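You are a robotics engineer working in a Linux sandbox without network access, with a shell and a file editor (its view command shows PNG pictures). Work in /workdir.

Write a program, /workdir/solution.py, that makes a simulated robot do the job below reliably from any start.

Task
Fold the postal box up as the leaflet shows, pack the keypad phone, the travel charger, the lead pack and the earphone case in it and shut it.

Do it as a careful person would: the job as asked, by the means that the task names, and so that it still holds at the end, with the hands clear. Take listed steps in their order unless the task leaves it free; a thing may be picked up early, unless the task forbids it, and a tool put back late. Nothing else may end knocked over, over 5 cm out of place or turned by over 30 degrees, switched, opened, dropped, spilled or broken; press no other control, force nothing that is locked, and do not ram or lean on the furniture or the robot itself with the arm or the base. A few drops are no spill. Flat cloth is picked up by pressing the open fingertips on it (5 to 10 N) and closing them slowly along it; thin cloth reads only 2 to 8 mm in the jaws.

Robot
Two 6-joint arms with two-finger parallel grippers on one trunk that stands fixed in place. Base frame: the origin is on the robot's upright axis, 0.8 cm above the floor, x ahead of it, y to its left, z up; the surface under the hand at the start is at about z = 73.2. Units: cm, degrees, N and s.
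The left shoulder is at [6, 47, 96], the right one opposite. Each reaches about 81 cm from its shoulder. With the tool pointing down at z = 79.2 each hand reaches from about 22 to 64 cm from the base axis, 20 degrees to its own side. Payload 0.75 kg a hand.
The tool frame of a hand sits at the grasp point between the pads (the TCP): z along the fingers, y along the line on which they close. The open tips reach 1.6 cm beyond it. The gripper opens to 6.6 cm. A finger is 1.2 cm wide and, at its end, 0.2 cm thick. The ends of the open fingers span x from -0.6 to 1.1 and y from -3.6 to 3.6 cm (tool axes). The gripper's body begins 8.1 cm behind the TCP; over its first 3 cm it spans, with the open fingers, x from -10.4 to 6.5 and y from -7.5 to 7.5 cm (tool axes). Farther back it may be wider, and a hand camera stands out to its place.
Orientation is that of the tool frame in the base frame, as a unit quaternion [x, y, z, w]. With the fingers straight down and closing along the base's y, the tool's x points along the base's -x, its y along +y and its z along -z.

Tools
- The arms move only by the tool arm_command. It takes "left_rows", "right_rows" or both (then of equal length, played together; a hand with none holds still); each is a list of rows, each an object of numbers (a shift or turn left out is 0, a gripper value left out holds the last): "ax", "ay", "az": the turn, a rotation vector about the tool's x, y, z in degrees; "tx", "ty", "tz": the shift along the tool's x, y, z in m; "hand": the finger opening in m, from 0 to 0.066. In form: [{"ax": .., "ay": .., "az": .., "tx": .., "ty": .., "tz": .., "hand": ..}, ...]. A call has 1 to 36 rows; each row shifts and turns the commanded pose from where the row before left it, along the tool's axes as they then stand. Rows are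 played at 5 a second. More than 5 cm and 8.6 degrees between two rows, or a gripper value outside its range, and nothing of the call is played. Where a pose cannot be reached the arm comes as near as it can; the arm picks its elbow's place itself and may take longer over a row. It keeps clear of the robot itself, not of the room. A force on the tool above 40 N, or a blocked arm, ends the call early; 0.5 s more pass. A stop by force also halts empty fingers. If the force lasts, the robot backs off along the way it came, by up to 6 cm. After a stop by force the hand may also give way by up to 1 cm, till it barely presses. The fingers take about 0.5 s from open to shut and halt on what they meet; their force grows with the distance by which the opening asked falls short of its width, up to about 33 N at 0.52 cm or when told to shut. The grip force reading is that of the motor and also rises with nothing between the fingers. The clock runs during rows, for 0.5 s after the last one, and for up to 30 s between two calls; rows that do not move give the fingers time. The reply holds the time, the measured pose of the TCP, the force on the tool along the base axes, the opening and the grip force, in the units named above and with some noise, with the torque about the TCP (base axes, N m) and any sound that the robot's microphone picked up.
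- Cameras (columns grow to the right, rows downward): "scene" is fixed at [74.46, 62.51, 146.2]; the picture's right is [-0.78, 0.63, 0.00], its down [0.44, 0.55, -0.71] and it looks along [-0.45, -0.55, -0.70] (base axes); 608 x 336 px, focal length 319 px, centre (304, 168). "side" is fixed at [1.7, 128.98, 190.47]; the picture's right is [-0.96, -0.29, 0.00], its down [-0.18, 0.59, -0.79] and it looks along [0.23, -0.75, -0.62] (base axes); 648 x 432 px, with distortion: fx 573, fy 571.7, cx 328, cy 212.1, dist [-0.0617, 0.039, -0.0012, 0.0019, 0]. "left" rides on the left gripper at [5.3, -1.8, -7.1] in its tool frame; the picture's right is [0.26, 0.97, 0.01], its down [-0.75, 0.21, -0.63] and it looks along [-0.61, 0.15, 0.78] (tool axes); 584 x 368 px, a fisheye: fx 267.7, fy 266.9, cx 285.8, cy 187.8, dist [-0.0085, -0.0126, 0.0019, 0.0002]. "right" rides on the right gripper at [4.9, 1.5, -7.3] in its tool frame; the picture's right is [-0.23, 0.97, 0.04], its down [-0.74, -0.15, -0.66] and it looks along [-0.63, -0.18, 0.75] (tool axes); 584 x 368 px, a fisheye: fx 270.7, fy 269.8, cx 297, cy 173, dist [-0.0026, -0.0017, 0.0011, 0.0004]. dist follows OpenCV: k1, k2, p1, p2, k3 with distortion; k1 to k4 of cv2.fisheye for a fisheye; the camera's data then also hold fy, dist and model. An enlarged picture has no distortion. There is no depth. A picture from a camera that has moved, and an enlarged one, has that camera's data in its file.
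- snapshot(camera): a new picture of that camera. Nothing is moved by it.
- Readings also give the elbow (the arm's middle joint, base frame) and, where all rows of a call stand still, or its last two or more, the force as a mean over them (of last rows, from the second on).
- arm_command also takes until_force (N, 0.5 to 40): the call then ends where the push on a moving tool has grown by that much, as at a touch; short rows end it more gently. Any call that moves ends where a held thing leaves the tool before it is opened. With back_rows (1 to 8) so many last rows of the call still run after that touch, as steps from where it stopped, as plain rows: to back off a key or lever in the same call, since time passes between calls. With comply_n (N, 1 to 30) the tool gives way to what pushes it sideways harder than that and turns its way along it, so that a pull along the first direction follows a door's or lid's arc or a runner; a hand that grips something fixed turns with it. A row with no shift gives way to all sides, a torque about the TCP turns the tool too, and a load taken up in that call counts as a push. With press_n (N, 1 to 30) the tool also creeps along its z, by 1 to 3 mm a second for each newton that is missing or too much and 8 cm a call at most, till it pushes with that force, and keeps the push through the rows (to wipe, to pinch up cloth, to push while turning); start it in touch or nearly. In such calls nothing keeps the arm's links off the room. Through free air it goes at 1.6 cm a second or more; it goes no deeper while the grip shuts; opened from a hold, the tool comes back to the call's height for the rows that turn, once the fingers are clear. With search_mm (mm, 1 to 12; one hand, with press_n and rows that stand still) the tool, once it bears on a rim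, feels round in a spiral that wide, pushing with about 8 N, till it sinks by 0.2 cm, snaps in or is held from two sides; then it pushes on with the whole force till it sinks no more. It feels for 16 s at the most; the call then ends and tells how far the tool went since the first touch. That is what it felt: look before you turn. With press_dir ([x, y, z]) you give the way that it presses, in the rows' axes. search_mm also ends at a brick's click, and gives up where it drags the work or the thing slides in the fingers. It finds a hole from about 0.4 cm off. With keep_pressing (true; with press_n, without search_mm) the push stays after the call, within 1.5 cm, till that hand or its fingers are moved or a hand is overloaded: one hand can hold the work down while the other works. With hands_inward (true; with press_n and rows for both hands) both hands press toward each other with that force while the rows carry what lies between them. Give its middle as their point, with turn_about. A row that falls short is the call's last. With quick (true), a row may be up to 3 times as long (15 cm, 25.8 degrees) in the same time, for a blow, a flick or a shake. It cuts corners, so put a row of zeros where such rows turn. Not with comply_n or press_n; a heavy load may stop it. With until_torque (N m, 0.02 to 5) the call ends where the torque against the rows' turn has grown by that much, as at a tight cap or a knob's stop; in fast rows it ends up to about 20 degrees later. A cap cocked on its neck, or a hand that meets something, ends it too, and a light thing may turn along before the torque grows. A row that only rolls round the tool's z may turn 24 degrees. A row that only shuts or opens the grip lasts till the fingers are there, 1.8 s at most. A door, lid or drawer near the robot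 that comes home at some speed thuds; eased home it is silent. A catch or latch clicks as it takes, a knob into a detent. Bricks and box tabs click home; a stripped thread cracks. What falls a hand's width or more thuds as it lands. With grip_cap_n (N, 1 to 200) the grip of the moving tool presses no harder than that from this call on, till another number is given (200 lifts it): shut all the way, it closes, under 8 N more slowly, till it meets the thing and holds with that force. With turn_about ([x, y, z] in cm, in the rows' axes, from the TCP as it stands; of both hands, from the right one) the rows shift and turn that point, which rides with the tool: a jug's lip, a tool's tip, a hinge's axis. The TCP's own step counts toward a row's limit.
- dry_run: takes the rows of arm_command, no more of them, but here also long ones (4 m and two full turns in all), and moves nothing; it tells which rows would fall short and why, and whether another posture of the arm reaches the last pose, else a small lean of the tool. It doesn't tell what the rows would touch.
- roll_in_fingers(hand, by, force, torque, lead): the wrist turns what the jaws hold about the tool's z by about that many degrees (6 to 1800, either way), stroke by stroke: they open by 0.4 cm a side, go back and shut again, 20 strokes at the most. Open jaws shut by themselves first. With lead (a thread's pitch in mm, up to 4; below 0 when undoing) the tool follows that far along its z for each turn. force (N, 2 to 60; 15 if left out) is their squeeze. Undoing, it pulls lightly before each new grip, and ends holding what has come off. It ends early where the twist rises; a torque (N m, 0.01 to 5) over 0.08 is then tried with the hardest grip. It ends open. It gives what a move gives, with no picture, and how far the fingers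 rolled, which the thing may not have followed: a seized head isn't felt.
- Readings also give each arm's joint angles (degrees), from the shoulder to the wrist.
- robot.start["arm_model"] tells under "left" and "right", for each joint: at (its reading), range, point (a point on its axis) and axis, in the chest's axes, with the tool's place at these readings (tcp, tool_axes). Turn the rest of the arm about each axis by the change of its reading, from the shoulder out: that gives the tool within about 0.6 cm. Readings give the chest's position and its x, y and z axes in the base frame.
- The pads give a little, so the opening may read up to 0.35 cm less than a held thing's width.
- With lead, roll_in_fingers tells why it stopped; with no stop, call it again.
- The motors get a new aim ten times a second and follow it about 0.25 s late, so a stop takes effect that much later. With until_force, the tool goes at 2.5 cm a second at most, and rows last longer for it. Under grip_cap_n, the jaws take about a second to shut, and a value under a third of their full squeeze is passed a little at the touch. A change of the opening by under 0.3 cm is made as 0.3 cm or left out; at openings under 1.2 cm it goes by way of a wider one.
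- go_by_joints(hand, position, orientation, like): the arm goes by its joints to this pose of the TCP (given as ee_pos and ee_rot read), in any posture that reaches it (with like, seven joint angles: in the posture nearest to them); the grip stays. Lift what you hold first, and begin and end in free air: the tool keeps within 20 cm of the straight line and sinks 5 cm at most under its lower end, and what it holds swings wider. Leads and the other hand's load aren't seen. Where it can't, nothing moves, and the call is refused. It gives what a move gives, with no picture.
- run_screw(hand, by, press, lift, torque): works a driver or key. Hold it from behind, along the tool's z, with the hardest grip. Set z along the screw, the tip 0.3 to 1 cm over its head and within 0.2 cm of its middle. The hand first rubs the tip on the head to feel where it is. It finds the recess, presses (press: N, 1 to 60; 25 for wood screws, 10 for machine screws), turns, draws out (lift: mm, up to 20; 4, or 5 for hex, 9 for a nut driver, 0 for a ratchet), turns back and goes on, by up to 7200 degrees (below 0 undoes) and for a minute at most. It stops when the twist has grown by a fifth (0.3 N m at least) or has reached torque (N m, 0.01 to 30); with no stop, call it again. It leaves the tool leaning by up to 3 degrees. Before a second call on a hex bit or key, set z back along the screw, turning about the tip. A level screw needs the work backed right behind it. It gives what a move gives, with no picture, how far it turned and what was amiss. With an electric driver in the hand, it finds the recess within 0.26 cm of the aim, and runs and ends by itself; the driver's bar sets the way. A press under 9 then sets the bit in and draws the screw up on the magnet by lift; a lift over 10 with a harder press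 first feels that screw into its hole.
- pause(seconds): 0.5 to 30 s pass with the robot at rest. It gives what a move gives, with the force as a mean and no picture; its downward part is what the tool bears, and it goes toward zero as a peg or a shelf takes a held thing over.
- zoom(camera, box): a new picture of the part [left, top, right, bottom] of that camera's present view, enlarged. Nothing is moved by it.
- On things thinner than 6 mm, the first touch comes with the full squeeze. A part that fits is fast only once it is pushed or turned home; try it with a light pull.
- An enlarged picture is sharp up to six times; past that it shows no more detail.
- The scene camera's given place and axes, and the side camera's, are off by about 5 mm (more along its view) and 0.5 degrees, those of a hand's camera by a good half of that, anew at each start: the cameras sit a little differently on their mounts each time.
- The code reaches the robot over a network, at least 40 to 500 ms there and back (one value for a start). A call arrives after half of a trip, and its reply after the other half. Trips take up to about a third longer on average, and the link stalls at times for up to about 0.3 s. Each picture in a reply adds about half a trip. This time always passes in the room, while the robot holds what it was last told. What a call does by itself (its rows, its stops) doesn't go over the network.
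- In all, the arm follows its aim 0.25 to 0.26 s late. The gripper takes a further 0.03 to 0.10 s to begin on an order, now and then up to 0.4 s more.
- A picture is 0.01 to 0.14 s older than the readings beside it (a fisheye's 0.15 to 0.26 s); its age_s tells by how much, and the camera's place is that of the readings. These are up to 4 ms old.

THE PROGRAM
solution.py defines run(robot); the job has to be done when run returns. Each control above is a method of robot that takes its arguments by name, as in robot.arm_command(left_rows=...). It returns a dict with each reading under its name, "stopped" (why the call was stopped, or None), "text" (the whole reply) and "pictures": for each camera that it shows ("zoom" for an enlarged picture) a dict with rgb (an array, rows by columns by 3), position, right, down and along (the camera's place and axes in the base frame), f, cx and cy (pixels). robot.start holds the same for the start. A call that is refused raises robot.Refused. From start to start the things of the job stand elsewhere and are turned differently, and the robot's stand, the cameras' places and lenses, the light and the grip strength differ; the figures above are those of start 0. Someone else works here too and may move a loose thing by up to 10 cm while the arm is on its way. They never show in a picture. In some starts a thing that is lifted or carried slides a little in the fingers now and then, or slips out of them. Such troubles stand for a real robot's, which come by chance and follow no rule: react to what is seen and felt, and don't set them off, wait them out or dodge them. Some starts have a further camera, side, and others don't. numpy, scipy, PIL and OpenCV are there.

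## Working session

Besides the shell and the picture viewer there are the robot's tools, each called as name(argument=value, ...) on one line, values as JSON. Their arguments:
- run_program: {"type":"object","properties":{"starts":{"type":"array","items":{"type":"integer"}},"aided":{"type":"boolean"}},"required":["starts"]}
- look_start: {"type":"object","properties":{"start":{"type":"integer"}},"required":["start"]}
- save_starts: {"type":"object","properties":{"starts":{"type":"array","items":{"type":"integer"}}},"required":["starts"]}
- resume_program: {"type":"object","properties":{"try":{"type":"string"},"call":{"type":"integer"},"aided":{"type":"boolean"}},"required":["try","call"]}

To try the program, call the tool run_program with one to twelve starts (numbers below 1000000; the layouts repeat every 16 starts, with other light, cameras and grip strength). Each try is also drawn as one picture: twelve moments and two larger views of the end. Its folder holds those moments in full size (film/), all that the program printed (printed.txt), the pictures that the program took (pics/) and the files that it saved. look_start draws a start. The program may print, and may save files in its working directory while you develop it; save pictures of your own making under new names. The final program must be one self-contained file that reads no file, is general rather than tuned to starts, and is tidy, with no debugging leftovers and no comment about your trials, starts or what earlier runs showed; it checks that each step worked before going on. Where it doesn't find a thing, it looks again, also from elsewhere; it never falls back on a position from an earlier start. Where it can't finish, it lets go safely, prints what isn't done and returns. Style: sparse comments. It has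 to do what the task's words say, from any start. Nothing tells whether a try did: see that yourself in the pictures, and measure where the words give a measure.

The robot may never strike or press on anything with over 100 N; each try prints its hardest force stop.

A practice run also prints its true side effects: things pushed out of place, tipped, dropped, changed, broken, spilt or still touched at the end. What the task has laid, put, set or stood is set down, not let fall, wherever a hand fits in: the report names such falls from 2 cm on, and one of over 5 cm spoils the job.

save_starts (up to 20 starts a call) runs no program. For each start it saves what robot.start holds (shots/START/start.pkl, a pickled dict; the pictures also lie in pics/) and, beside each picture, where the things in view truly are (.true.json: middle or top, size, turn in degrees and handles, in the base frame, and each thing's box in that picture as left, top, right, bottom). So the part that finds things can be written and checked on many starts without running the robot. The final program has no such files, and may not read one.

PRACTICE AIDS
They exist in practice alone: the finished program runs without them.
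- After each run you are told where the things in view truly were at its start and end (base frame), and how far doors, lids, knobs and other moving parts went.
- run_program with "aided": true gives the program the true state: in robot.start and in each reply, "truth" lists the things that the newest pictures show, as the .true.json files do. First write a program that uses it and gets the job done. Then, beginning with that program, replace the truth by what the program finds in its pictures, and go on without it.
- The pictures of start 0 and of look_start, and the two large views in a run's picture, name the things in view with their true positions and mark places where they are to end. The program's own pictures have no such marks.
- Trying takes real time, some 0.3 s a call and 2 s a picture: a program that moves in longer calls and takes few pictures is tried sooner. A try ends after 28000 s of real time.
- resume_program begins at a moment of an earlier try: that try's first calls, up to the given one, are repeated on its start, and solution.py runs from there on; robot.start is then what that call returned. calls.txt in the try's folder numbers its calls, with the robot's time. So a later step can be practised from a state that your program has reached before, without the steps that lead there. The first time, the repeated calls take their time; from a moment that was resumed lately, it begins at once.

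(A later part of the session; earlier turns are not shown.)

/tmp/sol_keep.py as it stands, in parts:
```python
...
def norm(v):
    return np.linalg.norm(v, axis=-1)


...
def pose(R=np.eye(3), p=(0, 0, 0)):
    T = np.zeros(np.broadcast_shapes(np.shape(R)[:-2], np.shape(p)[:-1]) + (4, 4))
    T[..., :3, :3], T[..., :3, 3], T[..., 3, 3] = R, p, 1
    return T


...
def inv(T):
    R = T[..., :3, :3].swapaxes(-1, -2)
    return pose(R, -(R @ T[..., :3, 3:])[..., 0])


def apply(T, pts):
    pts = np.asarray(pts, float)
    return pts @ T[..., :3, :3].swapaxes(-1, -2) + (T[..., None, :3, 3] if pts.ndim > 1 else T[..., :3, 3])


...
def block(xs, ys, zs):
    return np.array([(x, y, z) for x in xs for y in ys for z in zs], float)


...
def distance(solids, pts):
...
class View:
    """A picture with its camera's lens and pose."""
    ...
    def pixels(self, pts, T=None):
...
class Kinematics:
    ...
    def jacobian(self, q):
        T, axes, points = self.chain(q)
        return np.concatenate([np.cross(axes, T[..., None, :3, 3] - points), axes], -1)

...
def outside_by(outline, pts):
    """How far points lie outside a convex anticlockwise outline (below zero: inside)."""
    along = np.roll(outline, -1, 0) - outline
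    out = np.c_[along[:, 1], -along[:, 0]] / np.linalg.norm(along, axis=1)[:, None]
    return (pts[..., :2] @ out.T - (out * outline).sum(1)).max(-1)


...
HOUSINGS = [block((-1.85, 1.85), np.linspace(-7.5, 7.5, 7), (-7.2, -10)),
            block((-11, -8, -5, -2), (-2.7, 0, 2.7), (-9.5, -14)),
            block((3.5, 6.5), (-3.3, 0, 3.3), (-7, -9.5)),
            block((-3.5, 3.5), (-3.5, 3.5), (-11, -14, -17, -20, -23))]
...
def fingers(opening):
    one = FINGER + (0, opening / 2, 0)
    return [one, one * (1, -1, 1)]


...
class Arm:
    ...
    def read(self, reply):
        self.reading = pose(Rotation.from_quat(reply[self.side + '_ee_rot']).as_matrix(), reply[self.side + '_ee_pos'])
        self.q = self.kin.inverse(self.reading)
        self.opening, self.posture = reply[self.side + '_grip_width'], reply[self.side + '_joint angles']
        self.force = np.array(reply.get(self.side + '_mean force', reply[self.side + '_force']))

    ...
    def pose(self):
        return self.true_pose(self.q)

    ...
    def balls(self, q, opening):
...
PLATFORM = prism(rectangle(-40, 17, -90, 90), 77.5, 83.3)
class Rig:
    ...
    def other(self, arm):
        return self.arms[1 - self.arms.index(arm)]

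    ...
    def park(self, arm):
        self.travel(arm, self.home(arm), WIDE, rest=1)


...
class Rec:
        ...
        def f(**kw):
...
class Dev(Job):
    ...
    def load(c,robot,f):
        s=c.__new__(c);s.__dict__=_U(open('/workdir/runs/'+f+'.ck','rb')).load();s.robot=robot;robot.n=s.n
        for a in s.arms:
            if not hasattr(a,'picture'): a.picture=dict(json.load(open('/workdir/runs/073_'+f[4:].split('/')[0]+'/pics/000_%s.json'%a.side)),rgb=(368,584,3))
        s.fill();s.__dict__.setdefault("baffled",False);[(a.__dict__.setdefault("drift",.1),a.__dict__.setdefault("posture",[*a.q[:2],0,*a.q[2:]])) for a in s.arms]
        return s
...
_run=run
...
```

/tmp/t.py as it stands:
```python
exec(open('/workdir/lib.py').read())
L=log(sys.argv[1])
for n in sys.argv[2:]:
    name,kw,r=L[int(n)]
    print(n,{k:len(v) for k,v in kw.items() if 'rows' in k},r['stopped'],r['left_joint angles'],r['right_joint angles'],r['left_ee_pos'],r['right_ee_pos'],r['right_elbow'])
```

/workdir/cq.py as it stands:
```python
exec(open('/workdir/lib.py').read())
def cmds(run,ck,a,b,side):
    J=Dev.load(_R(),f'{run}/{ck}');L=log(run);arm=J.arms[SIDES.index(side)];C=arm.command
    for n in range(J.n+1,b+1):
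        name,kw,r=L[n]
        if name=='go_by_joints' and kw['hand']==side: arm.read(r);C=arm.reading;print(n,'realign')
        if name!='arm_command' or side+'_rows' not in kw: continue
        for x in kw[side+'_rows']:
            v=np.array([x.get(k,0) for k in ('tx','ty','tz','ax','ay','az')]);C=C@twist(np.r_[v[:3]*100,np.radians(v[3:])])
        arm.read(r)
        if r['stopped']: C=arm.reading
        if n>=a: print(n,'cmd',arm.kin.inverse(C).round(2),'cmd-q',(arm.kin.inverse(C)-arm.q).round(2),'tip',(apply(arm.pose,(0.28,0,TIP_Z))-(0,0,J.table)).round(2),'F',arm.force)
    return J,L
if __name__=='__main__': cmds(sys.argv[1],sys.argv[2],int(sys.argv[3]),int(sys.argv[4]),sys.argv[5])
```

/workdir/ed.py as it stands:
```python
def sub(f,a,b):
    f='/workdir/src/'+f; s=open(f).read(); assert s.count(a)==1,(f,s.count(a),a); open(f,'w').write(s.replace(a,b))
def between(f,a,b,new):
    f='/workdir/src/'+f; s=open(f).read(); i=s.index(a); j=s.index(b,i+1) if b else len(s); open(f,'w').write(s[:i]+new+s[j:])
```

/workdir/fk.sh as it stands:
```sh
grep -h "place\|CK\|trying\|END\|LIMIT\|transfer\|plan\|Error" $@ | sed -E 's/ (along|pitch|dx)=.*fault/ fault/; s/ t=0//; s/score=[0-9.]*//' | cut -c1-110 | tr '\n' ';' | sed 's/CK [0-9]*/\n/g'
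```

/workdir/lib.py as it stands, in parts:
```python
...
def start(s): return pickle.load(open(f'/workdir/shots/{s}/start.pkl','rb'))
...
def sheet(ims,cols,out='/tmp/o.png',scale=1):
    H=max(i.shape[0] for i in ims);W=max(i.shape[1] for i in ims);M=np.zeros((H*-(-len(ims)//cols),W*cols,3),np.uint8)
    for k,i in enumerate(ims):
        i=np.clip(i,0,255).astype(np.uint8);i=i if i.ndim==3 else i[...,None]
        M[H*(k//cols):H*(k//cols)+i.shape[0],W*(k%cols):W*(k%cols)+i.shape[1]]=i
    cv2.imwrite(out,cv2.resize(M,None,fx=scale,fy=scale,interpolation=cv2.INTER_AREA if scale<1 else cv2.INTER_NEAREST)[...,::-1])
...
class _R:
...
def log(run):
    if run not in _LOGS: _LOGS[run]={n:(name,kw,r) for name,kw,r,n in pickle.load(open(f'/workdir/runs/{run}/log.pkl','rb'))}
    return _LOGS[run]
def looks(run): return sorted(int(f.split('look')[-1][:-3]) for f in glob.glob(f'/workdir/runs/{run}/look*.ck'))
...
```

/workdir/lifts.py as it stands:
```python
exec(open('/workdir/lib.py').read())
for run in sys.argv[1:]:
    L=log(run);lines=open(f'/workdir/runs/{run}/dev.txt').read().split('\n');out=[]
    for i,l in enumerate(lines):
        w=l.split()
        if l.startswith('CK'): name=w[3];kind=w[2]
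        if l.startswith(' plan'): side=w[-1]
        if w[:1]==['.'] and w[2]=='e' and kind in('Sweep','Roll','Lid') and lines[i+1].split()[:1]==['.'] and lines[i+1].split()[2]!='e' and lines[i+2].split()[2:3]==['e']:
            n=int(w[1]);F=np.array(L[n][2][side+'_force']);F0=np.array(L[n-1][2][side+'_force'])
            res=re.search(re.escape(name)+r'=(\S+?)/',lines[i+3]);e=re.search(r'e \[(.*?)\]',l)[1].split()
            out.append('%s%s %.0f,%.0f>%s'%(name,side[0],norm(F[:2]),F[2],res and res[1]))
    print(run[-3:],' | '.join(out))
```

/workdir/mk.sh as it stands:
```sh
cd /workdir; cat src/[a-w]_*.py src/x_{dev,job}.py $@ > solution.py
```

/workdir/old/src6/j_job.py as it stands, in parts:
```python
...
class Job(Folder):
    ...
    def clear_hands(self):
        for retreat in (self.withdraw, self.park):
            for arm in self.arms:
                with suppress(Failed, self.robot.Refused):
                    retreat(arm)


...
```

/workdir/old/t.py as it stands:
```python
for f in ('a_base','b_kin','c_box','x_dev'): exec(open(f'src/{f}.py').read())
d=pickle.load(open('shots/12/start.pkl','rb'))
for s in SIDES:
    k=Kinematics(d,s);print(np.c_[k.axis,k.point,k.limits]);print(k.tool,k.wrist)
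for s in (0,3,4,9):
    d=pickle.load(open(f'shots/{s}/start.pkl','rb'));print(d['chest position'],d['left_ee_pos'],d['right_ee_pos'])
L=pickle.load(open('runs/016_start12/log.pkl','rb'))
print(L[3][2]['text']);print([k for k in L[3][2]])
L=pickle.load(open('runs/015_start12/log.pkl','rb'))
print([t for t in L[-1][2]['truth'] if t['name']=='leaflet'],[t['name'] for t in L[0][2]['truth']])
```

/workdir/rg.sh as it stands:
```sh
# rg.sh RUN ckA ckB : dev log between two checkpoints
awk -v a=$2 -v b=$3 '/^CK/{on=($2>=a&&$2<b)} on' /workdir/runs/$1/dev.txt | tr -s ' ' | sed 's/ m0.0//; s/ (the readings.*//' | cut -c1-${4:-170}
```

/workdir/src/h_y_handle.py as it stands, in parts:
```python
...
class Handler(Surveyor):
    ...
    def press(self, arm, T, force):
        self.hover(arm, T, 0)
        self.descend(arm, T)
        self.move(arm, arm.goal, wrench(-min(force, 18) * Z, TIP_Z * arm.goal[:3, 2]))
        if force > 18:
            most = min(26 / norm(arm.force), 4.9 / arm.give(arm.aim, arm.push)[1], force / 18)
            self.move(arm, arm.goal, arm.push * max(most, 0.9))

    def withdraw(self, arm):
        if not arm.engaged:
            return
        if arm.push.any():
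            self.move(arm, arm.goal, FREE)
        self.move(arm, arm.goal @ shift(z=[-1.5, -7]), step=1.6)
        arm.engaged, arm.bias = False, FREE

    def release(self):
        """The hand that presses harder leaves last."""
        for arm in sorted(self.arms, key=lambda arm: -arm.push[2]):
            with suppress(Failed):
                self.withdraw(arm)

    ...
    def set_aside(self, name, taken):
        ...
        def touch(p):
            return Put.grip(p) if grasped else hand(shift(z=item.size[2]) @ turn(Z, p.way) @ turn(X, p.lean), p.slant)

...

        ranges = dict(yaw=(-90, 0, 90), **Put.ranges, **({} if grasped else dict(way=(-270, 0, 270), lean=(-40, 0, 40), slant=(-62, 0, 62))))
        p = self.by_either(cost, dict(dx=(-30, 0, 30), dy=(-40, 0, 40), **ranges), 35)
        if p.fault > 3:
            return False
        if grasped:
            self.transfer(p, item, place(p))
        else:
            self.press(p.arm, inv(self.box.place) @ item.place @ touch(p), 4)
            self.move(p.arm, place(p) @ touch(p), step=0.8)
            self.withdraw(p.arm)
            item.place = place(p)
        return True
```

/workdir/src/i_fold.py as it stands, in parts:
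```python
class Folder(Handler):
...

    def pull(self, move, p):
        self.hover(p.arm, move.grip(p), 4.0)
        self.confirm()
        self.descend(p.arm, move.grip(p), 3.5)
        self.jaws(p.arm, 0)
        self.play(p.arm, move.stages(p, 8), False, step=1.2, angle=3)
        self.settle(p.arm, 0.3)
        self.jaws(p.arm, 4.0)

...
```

```bash
cd /workdir && cat > stops.py <<'E'
exec(open('/workdir/lib.py').read())
for run in sys.argv[1:]:
    L=log(run);cks=sorted(int(f.split('/')[-1][:-3]) for f in glob.glob(f'/workdir/runs/{run}/[0-9]*.ck'));ls=looks(run)
    for n,(name,kw,r) in L.items():
        if r.get('stopped') and 'left the tool' not in r['stopped']:
            J=Dev.load(_R(),f'{run}/look{max([k for k in ls if k<n] or ls[:1])}');print(run,n,max([0]+[k for k in cks if k<n]),r['stopped'][8:34],[len(v) for v in kw.values() if isinstance(v,list)])
            for a in J.arms: a.read(r)
            for a in J.arms:
                if a.side in r['stopped']:
                    S=np.vstack(fingers(a.opening)+HOUSINGS);P=apply(a.pose,S);d=distance([PLATFORM],P);o=J.other(a);A,B=a.balls(a.q,a.opening),o.balls(o.q,o.opening)
                    print('    plat %.1f'%d.min(),S[d.argmin()],P[d.argmin()],'low %.1f'%(P[:,2].min()-J.table),S[P[:,2].argmin()],'top %.1f'%outside_by(J.top,P[P[:,2].argmin()]),'fix %.1f'%distance(J.fixtures,P).min(),'other %.1f'%(norm(A[0][:,None]-B[0])-A[1][:,None]-B[1]).min(),a.q.round(),'Kz %.0f'%(1/(a.kin.jacobian(a.q)[:,2]**2/a.STIFFNESS).sum()))
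E
python3 stops.py 089_start{105,107,108,110,111,116} | cut -c1-200; python3 /tmp/t.py 089_start107 661 | cut -c1-600
```

```text
089_start105 1326 1305 in row 2 (right hand): the [2, 2]
    plat 20.2 [ 6.5 -3.3 -7. ] [37.22 -5.81 99.81] low 17.2 [-0.22 -3.47  1.65] top -24.0 fix 6.5 other 5.4 [42. 40. 59. 37. 65. 33.] Kz 3
089_start107 125 106 in row 7 (left hand): the  [12, 12]
    plat 3.9 [ 1.85  7.5  -7.2 ] [20.89  7.28 82.45] low 0.0 [-0.22  3.47  1.65] top -1.9 fix 30.4 other 6.3 [ 53.  38. 103.  62.  31.  68.] Kz 6
089_start107 598 579 in row 9 (right hand): the [16, 16]
    plat 7.7 [ 6.5 -3.3 -7. ] [ 24.72 -22.09  84.49] low -0.0 [-0.22 -3.47  1.65] top -8.4 fix 16.7 other 5.2 [ 37.  27. 118.  28.  41.  47.] Kz 14
089_start107 661 643 in row 7 (right hand): the [8, 8]
    plat 9.3 [ 6.5 -3.3 -9.5] [ 26.33 -25.9   84.26] low -0.0 [-0.22 -3.44  1.65] top -13.1 fix 15.3 other 22.8 [ 28.  26. 130.  92.  34. -31.] Kz 8
089_start107 682 666 in row 6 (right hand): the [6, 6]
    plat 9.4 [ 6.5 -3.3 -9.5] [ 26.38 -25.58  83.86] low -0.0 [-0.22 -3.44  1.65] top -14.3 fix 15.6 other 23.3 [ 30.  24. 132. 102.  27. -39.] Kz 9
089_start108 492 435 in row 6 (left hand): the  [6, 6]
    plat 16.7 [ 6.5 -3.3 -9.5] [33.74  4.34 87.42] low 4.3 [ 0.78 -1.9   1.65] top -16.8 fix 16.7 other 3.9 [ 51.  43.  76. -13.  55.  58.] Kz 6
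089_start110 372 355 in row 5 (right hand): the [5]
    plat 3.7 [-1.85  7.5  -7.2 ] [20.66  0.24 84.32] low 2.9 [-0.22  2.17  1.65] top -1.4 fix 30.8 other -1.1 [ 65.  44.  76.  -6.  63. -22.] Kz 8
089_start110 379 376 in row 3 (right hand): the [28]
    plat 4.5 [-1.85  7.5  -7.2 ] [19.65  0.17 87.8 ] low 6.4 [-0.22  2.17  1.65] top -0.1 fix 31.7 other 0.1 [ 66.  42.  73.  -5.  73. -23.] Kz 8
089_start111 1263 1251 in row 12 (left hand): the [15]
    plat 4.4 [ 1.85  7.5  -7.2 ] [21.37 32.48 85.13] low 2.3 [-0.22 -0.28  1.65] top -6.6 fix 26.6 other 14.9 [ 29.  15. 137.  23.  30.  76.] Kz 24
089_start116 334 232 in row 4 (right hand): the [5, 5]
    plat 4.9 [ 1.85 -7.5  -7.2 ] [ 21.94 -19.01  83.91] low 2.2 [-0.22 -3.48  1.65] top -9.8 fix 18.2 other 4.2 [ 42.  26. 122.  76.  34.  33.] Kz 8
089_start116 380 339 in row 3 (right hand): the [5, 5]
    plat 4.4 [ 1.85 -7.5  -7.2 ] [ 21.4  -16.93  83.83] low 2.1 [-0.22 -3.48  1.65] top -9.3 fix 18.2 other 5.5 [ 46.  27. 119.  72.  33.  38.] Kz 7
089_start116 427 385 in row 3 (right hand): the [6, 6]
    plat 3.5 [ 1.85 -7.5  -7.2 ] [ 20.51 -16.03  83.53] low 2.1 [-0.22 -3.48  1.65] top -8.3 fix 18.4 other 6.7 [ 48.  28. 118.  75.  33.  33.] Kz 7
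089_start116 452 432 in row 5 (right hand): the [5, 5]
    plat 4.4 [ 1.85 -7.5  -7.2 ] [ 21.44 -16.15  84.14] low 2.2 [-0.22 -3.48  1.65] top -9.3 fix 17.6 other 6.6 [ 47.  28. 116.  63.  33.  46.] Kz 7
089_start116 571 510 in row 3 (right hand): the [6, 6]
    plat 5.3 [ 6.5 -3.3 -7. ] [22.28 -9.35 86.82] low 2.0 [-0.22 -3.48  1.65] top -10.8 fix 15.0 other 4.3 [ 49.  31. 108.  52.  36.  49.] Kz 7
089_start116 636 576 in row 5 (right hand): the [5, 5]
    plat 5.9 [ 6.5 -3.3 -7. ] [22.93 -9.38 86.73] low 1.7 [-0.22 -3.48  1.65] top -10.5 fix 14.0 other 3.9 [ 47.  34. 105.  59.  43.  40.] Kz 6
089_start116 661 641 in row 4 (right hand): the [4, 4]
    plat 4.1 [ 6.5 -3.3 -7. ] [21.06 -6.6  86.35] low 2.0 [-0.22 -3.48  1.65] top -11.0 fix 16.4 other 4.9 [ 55.  30. 105.  36.  30.  67.] Kz 7
089_start116 705 666 in row 4 (right hand): the [4, 4]
    plat 3.7 [-2.7   6.01 -4.8 ] [20.66 -7.89 82.71] low 1.9 [0.78 3.48 1.65] top -9.4 fix 20.2 other 5.8 [  56.   33.  102.   43.   33. -116.] Kz 7
089_start116 752 714 in row 4 (right hand): the [4, 4]
    plat 3.5 [ 6.5 -3.3 -7. ] [20.49 -7.91 86.2 ] low 2.0 [-0.22 -3.48  1.65] top -10.6 fix 16.9 other 5.4 [ 54.  29. 110.  44.  27.  56.] Kz 8
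089_start116 777 757 in row 4 (right hand): the [4, 4]
    plat 3.7 [ 6.5 -3.3 -7. ] [20.73 -5.59 86.52] low 1.8 [-0.22 -3.48  1.65] top -9.9 fix 16.0 other 4.9 [ 55.  33. 101.  40.  36.  65.] Kz 7
089_start116 821 782 in row 4 (right hand): the [4, 4]
    plat 4.6 [-1.85  7.5  -7.2 ] [ 21.62 -11.76  83.87] low 1.9 [0.78 3.48 1.65] top -11.1 fix 19.7 other 5.8 [  56.   30.  106.   36.   28. -112.] Kz 7
089_start116 867 826 in row 4 (right hand): the [4, 4]
    plat 4.3 [ 6.5 -3.3 -7. ] [21.34 -6.02 86.47] low 1.9 [-0.22 -3.48  1.65] top -10.8 fix 15.6 other 5.4 [ 54.  32. 102.  37.  35.  67.] Kz 7
089_start116 1021 982 in row 4 (right hand): the [4, 4]
    plat 4.5 [-2.7   6.01 -4.8 ] [21.45 -7.35 82.68] low 1.6 [0.78 3.48 1.65] top -10.0 fix 19.2 other 6.0 [  56.   35.   98.   40.   38. -114.] Kz 6
089_start116 1046 1026 in row 4 (right hand): the [4, 4]
    plat 5.5 [ 6.5 -3.3 -7. ] [22.48 -5.   86.57] low 1.8 [-0.22 -3.48  1.65] top -11.6 fix 14.2 other 4.9 [53. 35. 98. 45. 37. 59.] Kz 6
089_start116 1091 1051 in row 4 (right hand): the [4, 4]
    plat 3.8 [-1.85  7.5  -7.2 ] [20.75 -9.77 83.54] low 1.7 [0.78 3.48 1.65] top -10.2 fix 20.4 other 3.2 [  58.   32.  103.   39.   28. -115.] Kz 7
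089_start116 1116 1096 in row 4 (right hand): the [4, 4]
    plat 3.0 [-2.7   6.01 -4.8 ] [19.98 -4.84 82.5 ] low 1.7 [0.78 3.48 1.65] top -9.0 fix 20.5 other 6.3 [  59.   36.   96.   41.   34. -113.] Kz 6
089_start116 1160 1121 in row 4 (right hand): the [4, 4]
    plat 3.7 [ 6.5 -3.3 -7. ] [20.69 -3.8  85.99] low 1.6 [-0.22 -3.48  1.65] top -10.8 fix 16.0 other 8.8 [ 57.  34. 100.  41.  31.  64.] Kz 6
661 {'right_rows': 8, 'left_rows': 8} stopped in row 7 (right hand): the force on the tool passed its limit at 47 N (the readings are from after the stop); the commanded pose is now the measured one [35.0, 54.5, 0.0, 63.0, 27.0, 58.8, 79.2] [28.2, 26.2, 0.0, 129.9, 92.5, 33.7, -31.5] [47.93, 8.15, 76.43] [34.25, -19.33, 77.89] [22.38, -38.2, 120.28]
```

```bash
cd /workdir && bash rg.sh 089_start116 339 385 130 | tail -14; python3 cq.py 089_start116 339 376 380 right; bash rg.sh 089_start110 355 400 170 | head -12; python3 lifts.py 089_start1{05,07,08,09,10,11,12,14,18} | cut -c1-220; cat /tmp/o1 | tail -1
```

```text
CK 339 Sweep side+ 175 t=644
 place [36.2 -0.9] -146.0 -> [33.8 1.1] -123.0 fault 2.7
 look 348 [36.2 -0.9] -146.0 d0.19 ag0.90 front ear-=-43/-32!
 . 354 e [0.2 0.3 0.1] w 0.24 box [ 0.5 -1.2 -0. ] 2 0 
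 look 360 [35. -0.2] -144.0 d0.10 ag0.86 front ear-=-43/-32!
 place [35. -0.2] -144.0 -> [34.9 0.9] -112.0 fault 2.7
 plan along=-2.3 pitch=-33.4 lean=-32.2 last_lean=-8.3 spin=180.0 hx=-0.1 hy=-0.2 hturn=88.3 hlean=0.4 hpitch=-28.5 fault=2.7 scor
 look 372 [34.9 0. ] -144.0 d0.12 ag0.88 front ear-=-43/-32!
 . 377 side+ 27/23 e [ 0.3 0. -0.3] w 6.61 box [-0.1 -0. -0. ] 0 0 
 . 378 side+ 47/36 e [ 0.7 0. -0.7] w 6.61 m1.1 box [-0.1 -0. -0. ] 0 0 
 . 379 side+ 67/39 e [ 1.8 -0. -1.5] w 6.61 m3.5 box [-0.1 -0. -0. ] 1 0 
trying again: stopped in row 3 (right hand): the force on the tool passed its limit at 40 N
 look 385 [35.6 0.6] -144.0 d0.12 ag0.88 side+=19/18 front ear+=-2/0 back ear+=-1/0 front ear-=-43/-32!
344 realign
376 cmd [ 47.91  25.55 130.56 115.79  28.4  -12.23] cmd-q [ 0.31  0.15 -0.85 -0.45  0.13  0.04] tip [25.57 -9.61  2.66] F [-2.7 -5.6  5.4]
377 cmd [ 46.52  24.68 127.09 106.21  27.5   -0.91] cmd-q [-0.52 -1.39 -1.16 -0.8   0.1   0.94] tip [26.27 -9.12  2.62] F [-3.2 -2.2 -9.1]
378 cmd [ 45.68  23.75 122.23  88.51  28.46  19.75] cmd-q [-0.73 -1.66 -1.83  0.4   0.53  0.55] tip [26.68 -8.8   3.36] F [ -6.2  -5.4 -10. ]
379 cmd [ 44.19  25.78 115.86  75.17  31.11  36.79] cmd-q [-1.51 -1.02 -3.39  2.43 -0.63  0.1 ] tip [26.87 -8.64  3.26] F [-24.5 -25.3   0.5]
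380 cmd [ 45.51  27.25 118.7   71.67  32.58  38.33] cmd-q [0. 0. 0. 0. 0. 0.] tip [26.81 -8.65  3.14] F [ 2.5  1.7 -0.4]
CK 355 Tuck front ear- 169 t=629
 place [40. -6.6] 175.0 -> [41.8 -0.4] -179.0 fault 0.0
 look 364 [40. -6.5] 175.0 d0.05 ag0.94 
 . 370 e [0.1 0.2 0. ] w 0.2 box [-1.3 -5.9 0. ] 5 0 
trying again: stopped in row 5 (right hand): the force on the tool passed its limit at 40 N
 look 376 [41.7 -0.8] -180.0 d0.13 ag0.93 front ear-=-39/-38 side-=82/83
CK 376 Tuck front ear- 171 t=666
 plan pitch=28.0 last_lean=19.0 spin=180.0 hx=2.7 hy=-0.7 hturn=88.5 hlean=4.0 hpitch=11.3 fault=0.0 score=0.0 left
trying again: stopped in row 3 (right hand): the force on the tool passed its limit at 40 N
 look 382 [41.7 -0.8] -180.0 d0.09 ag0.91 front ear-=-39/-38 side-=82/83
CK 382 Tuck front ear- 173 t=672
 plan pitch=19.3 last_lean=22.1 spin=180.0 hx=5.7 hy=-1.7 hturn=102.0 hlean=18.2 hpitch=-1.0 fault=0.0 score=0.0 left
105 side-l 14,2>3 | side-l 13,2>38 | side+r 4,-2>15 | frontl 6,4>2 | frontl 6,-2>16 | wing-r 6,2>1 | wing-r 6,2>29 | wing+l 15,1>30 | flapr 15,-0>22 | backr 1,4>8
107 side-r 13,1>13 | side+l 13,6>4 | side+l 8,0>18 | frontl 7,3>8 | wing-r 11,2>16 | wing+l 10,3>3 | wing+l 14,7>9 | flapr 7,-4>26 | backr 7,7>13
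108 side+r 13,2>7 | side-l 14,4>8 | frontl 5,7>-0 | frontl 9,8>0 | frontl 4,6>11 | wing+l 11,3>12 | wing-r 11,3>10 | flapr 9,-7>-0 | flapr 10,-8>31 | backr 3,4>14
109 side-r 8,2>14 | side+l 11,-2>-0 | side+l 13,-0>-0 | side+l 7,-3>17 | frontl 5,0>-1 | frontl 5,-2>10 | wing+l 7,-1>22 | wing-r 13,3>12 | flapr 5,-7>3 | flapr 6,-8>25 | backr 3,5>14
110 side+l 10,-5>2 | side+l 9,-8>21 | side-r 8,3>7 | frontl 5,4>3 | frontl 8,-5>16 | wing+l 9,3>10 | wing-r 14,4>14 | flapr 3,-8>4 | flapr 11,-8>30 | backr 1,4>12
111 side+r 12,1>2 | side+r 14,-2>33 | side-l 15,5>12 | frontl 7,-3>6 | wing-r 12,3>3 | wing-r 13,3>27 | wing+l 9,3>28 | flapr 9,-6>25 | backr 2,4>1
112 side-l 14,3>4 | side-l 15,-0>31 | side+r 13,4>7 | frontr 5,-2>4 | wing-r 12,2>6 | wing-r 13,-3>31 | wing+l 10,3>15 | flapl 18,-2>27 | backl 3,4>7
114 side+l 3,0>8 | side-r 16,4>13 | frontl 7,3>8 | wing-r 13,2>3 | wing-r 12,2>41 | wing+l 14,0>5 | wing+l 14,3>36 | flapr 17,2>14 | backr 2,4>14
118 side+r 12,1>5 | side+r 13,-0>31 | side-l 12,3>4 | side-l 10,2>34 | frontl 5,-3>-0 | frontl 8,-4>11 | wing-r 17,9>11 | wing+l 5,0>20 | flapr 5,-7>4 | flapr 4,-7>26 | backr 2,3>13
CK 28 Sweep side+ 171 t=0
```

```bash
cd /workdir && cat > /tmp/a.py <<'E'
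exec(open('/workdir/lib.py').read())
run='089_start116';L=log(run);J=Dev.load(_R(),run+'/339');a=J.arms[1]
for n in (334,379,380,427,452,571,636,661,705,821,1021):
    a.read(L[n][2]);print(n,apply(a.pose,a.kin.wrist),a.pose[:3,3],a.pose[:3,0],a.pose[:3,2])
ims=[]
for run in ('089_start118','089_start116','089_start110','089_start109'):
  for c in ('scene','side'):
    v=View(dict(json.load(open(f'runs/{run}/pics/000_{c}.json')),rgb=cv2.imread(f'runs/{run}/pics/000_{c}.png')[...,::-1]));im=np.clip(v.rgb*1.6,0,255).astype(np.uint8)
    for p in v.pixels(block([0],[0],np.arange(83,150,3))): cv2.circle(im,tuple(np.int32(p*16)),20,(255,0,0),-1,cv2.LINE_AA,4)
    for p in v.pixels(block([17],np.arange(-60,60,3),[83.3])): cv2.circle(im,tuple(np.int32(p*16)),20,(0,255,0),-1,cv2.LINE_AA,4)
    ims.append(im)
sheet(ims,4,scale=.6)
E
python3 /tmp/a.py
```

```text
334 [ 31.03 -23.63  94.82] [ 27.98 -11.94  78.92] [-0.56  0.61  0.56] [-0.15  0.59 -0.8 ]
379 [ 30.24 -21.04  95.09] [27.28 -9.74 78.89] [-0.61  0.6   0.53] [-0.15  0.57 -0.81]
380 [ 30.48 -20.95  94.98] [27.25 -9.75 78.76] [-0.59  0.6   0.53] [-0.16  0.56 -0.81]
427 [ 29.66 -19.85  94.69] [25.92 -8.25 78.87] [-0.64  0.54  0.55] [-0.19  0.58 -0.79]
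452 [ 30.5  -19.16  95.63] [27.   -8.89 78.86] [-0.64  0.59  0.49] [-0.17  0.51 -0.84]
571 [ 31.7  -16.14  96.14] [27.96 -6.92 78.81] [-0.76  0.5   0.43] [-0.19  0.46 -0.87]
636 [ 33.55 -16.24  94.59] [27.67 -6.03 78.45] [-0.74  0.42  0.53] [-0.29  0.51 -0.81]
661 [ 29.02 -12.83  97.27] [27.75 -4.97 78.96] [-0.79  0.55  0.29] [-0.06  0.39 -0.92]
705 [ 28.66 -11.25  96.79] [25.76 -2.78 78.94] [ 0.77 -0.52 -0.37] [-0.15  0.42 -0.89]
821 [ 28.11 -12.39  97.29] [27.33 -4.28 79.05] [ 0.8  -0.54 -0.27] [-0.04  0.41 -0.91]
1021 [ 29.93 -10.    96.63] [26.3  -2.24 78.59] [ 0.78 -0.51 -0.37] [-0.18  0.39 -0.9 ]
```

View /tmp/o.png

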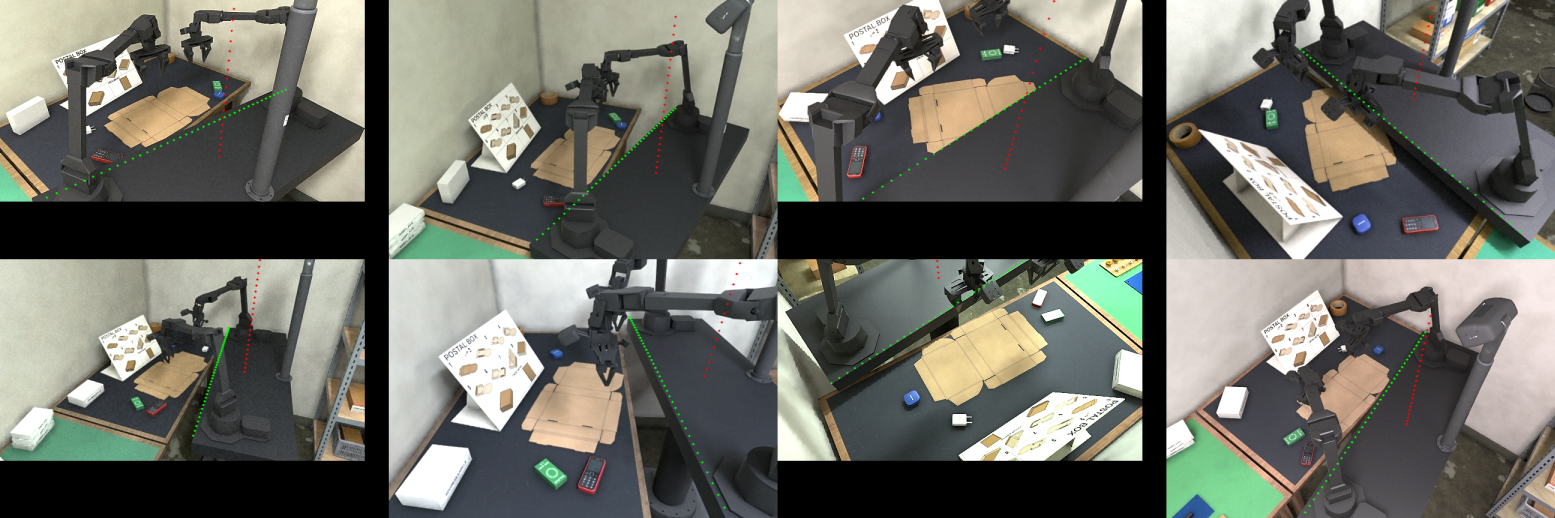

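```bash
cd /workdir && cat > /tmp/a.py <<'E'
exec(open('/workdir/lib.py').read())
run='089_start116';L=log(run);J=Dev.load(_R(),run+'/339')
for n in (377,378,379,333,426,451,570,660):
    r=L[n][2];print(n,r['right_force'],r['right_moment'],r['left_force'],r['left_moment'])
for a in J.arms:
    a.read(L[379][2]);print(a.side,a.q,apply(a.pose,a.kin.wrist),a.pose[:3,3],a.pose[:3,0],a.pose[:3,2],L[379][2][a.side+'_elbow'])
print(L[379][2]['text'])
E
python3 /tmp/a.py; bash fk.sh /tmp/o1; ls runs/089_start116/film
```

```text
377 [-3.2, -2.2, -9.1] [0.14, 0.0, 0.09] [4.2, -6.0, 21.2] [-0.19, -0.16, -0.11]
378 [-6.2, -5.4, -10.0] [0.03, -0.19, 0.02] [3.8, -5.6, 21.7] [-0.11, -0.08, -0.07]
379 [-24.5, -25.3, 0.5] [-0.04, 0.03, 0.31] [6.5, 0.6, 21.9] [-0.43, -0.23, -0.02]
333 [-18.8, -18.0, 0.3] [-0.01, 0.01, 0.23] [1.0, 7.3, 28.6] [-0.23, -0.09, -0.12]
426 [-23.4, -27.9, 1.6] [-0.02, 0.18, 0.31] [6.1, 0.6, 23.3] [-0.33, -0.42, 0.04]
451 [-13.0, -12.7, -3.2] [0.09, -0.12, 0.04] [-5.1, 1.1, 25.1] [-0.35, 0.21, 0.18]
570 [-20.0, -26.3, -1.3] [0.02, -0.04, 0.12] [5.5, -0.7, 25.7] [-0.42, -0.3, 0.05]
660 [-11.4, -15.9, -1.6] [0.07, -0.17, 0.01] [4.7, -4.5, 25.3] [-0.31, -0.5, 0.15]
left [59.22 40.   94.78 -9.61 19.04 12.82] [29.37  8.41 94.23] [34.71  0.84 76.53] [-0.52  0.72 -0.46] [ 0.27 -0.38 -0.89] [18.21, 26.51, 115.21]
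right [ 45.69  26.81 119.25  72.74  31.74  36.69] [ 30.24 -21.04  95.09] [27.28 -9.74 78.89] [-0.61  0.6   0.53] [-0.15  0.57 -0.81] [19.19, -33.5, 120.11]
clock: 725.0
left_ee_pos: [34.6, 1.13, 76.17]
left_ee_rot: [0.447, 0.864, -0.097, 0.209]
left_force: [6.5, 0.6, 21.9]
left_moment: [-0.43, -0.23, -0.02]
left_grip_width: 0.0
left_finger_force: 15.9
left_joint angles: [59.2, 40.0, 0.0, 94.7, -9.7, 19.2, 12.9]
left_elbow: [18.21, 26.51, 115.21]
right_ee_pos: [28.52, -9.59, 79.37]
right_ee_rot: [0.434, 0.842, 0.252, -0.2]
right_force: [-24.5, -25.3, 0.5]
right_moment: [-0.04, 0.03, 0.31]
right_grip_width: 6.61
right_finger_force: 0.2
right_joint angles: [45.7, 26.8, 0.0, 119.2, 72.6, 31.8, 36.8]
right_elbow: [19.19, -33.5, 120.11]
left joints allow a turn about the tool's z of: [190.0, -160.0]
right joints allow a turn about the tool's z of: [140.0, -210.0]
chest position: [-0.03, -0.04, 96.01]
chest axes: [[1.0, 0.0, 0.0003], [0.0, 1.0, 0.0003], [-0.0003, -0.0003, 1.0]]
stops so far: 1, the hardest at 40 N

 Sweep side- 171; plan fault=0.1  right;
 Sweep side+ 171; place [31.4 -5.3] 155.0 -> [ 36.1 -23.8] 152.0 fault 0.7; transfer 28 travel charger [ 45.7 -45.8] -> [ 48.8 -48.4] fault=0.0  right; plan fault=0.3  left;
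 Tuck back ear- 169; place [ 36.1 -23.8] 152.0 -> [30.2  2. ] -175.0 fault 0.0; plan fault=0.0  right;
 Tuck front ear- 169; plan fault=0.0  left;
 Tuck back ear+ 169; place [30.2  2. ] -175.0 -> [34.1  4.7] -168.0 fault 0.0; plan fault=0.0  right;
 Tuck front ear+ 169; place [34.1  4.7] -168.0 -> [34.8  0.3] 170.0 fault 0.0; plan fault=0.0  left;
 Roll front 163; plan fault=0.1  left;
 Sweep wing- 172; plan fault=0.4  right;
 Sweep wing+ 172; place [34.8  0.3] 170.0 -> [31.9 17.4] -157.0 fault 0.5; transfer 223 keypad phone [34.4 35.5] -> [33.4 39. ] fault=0.0  left; plan fault=0.1  right;
 Sweep flap 122; plan fault=0.4  right;
 Lid back 120; plan fault=0.0  right;
 Put earphone case ; plan fault=0.0  left; transfer 316 earphone case [48.8 23. ] -> [27.8 11.7] fault=0.0  left;
 Put keypad phone ; plan fault=0.0  left; transfer 330 keypad phone [33.4 39. ] -> [37.2 14.8] fault=0.0  left;
 Put lead pack ; place [31.9 17.4] -157.0 -> [32.9  0.1] -153.0 fault 0.0; plan fault=0.0  right; transfer 351 lead pack [ 48.8 -36. ] -> [35.7  4.9] fault=0.0  right;
 Put travel charger ; plan fault=0.0  right; transfer 365 travel charger [ 48.8 -48.4] -> [26.9  0.7] fault=0.0  right;
 Shut back 152; plan fault=0.0  right;END 4 shut_lid cpu 205 calls 412 rows 3658;00_0s.png
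01_50s.png
02_141s.png
03_231s.png
04_458s.png
05_704s.png
06_972s.png
07_1145s.png
08_1498s.png
09_1785s.png
10_2105s.png
11_2211s.png
```

```bash
cd /workdir && bash fk.sh /tmp/o2; python3 - <<'E'
exec(open('/workdir/ed.py').read())
sub('i_fold.py','''    def pull(self, move, p):
''','''    def pull(self, move, p):
        self.park(self.other(p.arm))
''')
sub('h_y_handle.py','''            self.press(p.arm, inv(self.box.place) @ item.place @ touch(p), 4)''','''            self.park(self.other(p.arm))
            self.press(p.arm, inv(self.box.place) @ item.place @ touch(p), 4)''')
sub('h_y_handle.py','''            with suppress(Failed):
                self.withdraw(arm)''','''            with suppress(Failed, self.robot.Refused):
                self.withdraw(arm)''')
sub('h_y_handle.py','''            with suppress(Failed):
                self.park(arm)''','''            with suppress(Failed, self.robot.Refused):
                self.park(arm)''')
E
cat > /tmp/mix.py <<'E'
def main(robot):
    global Job
    if int(robot.start['left_ee_pos'][0]*100)%2: robot.start={**robot.start,'pictures':{k:v for k,v in robot.start['pictures'].items() if k!='side'}}
    print('cameras',list(robot.start['pictures']))
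    Job=Dev;_run(robot)
E
bash mk.sh /tmp/mix.py; python3 -c "import solution"
```

```text
 Sweep side+ 171; place [41.8  1.7] -175.0 -> [42.9  8.2] -149.0 fault 0.1; plan fault=0.0  right;
 Sweep side- 171; plan fault=0.2  left;
 Tuck front ear- 169; plan fault=0.0  left;
 Tuck back ear+ 169; plan fault=0.0  right;
 Tuck front ear+ 169; plan fault=0.3  left;
 Tuck back ear- 169; place [42.9  8.2] -149.0 -> [45.   5.1] 176.0 fault 0.0; plan fault=0.0  right;
 Roll front 163; plan fault=0.1  left;
```

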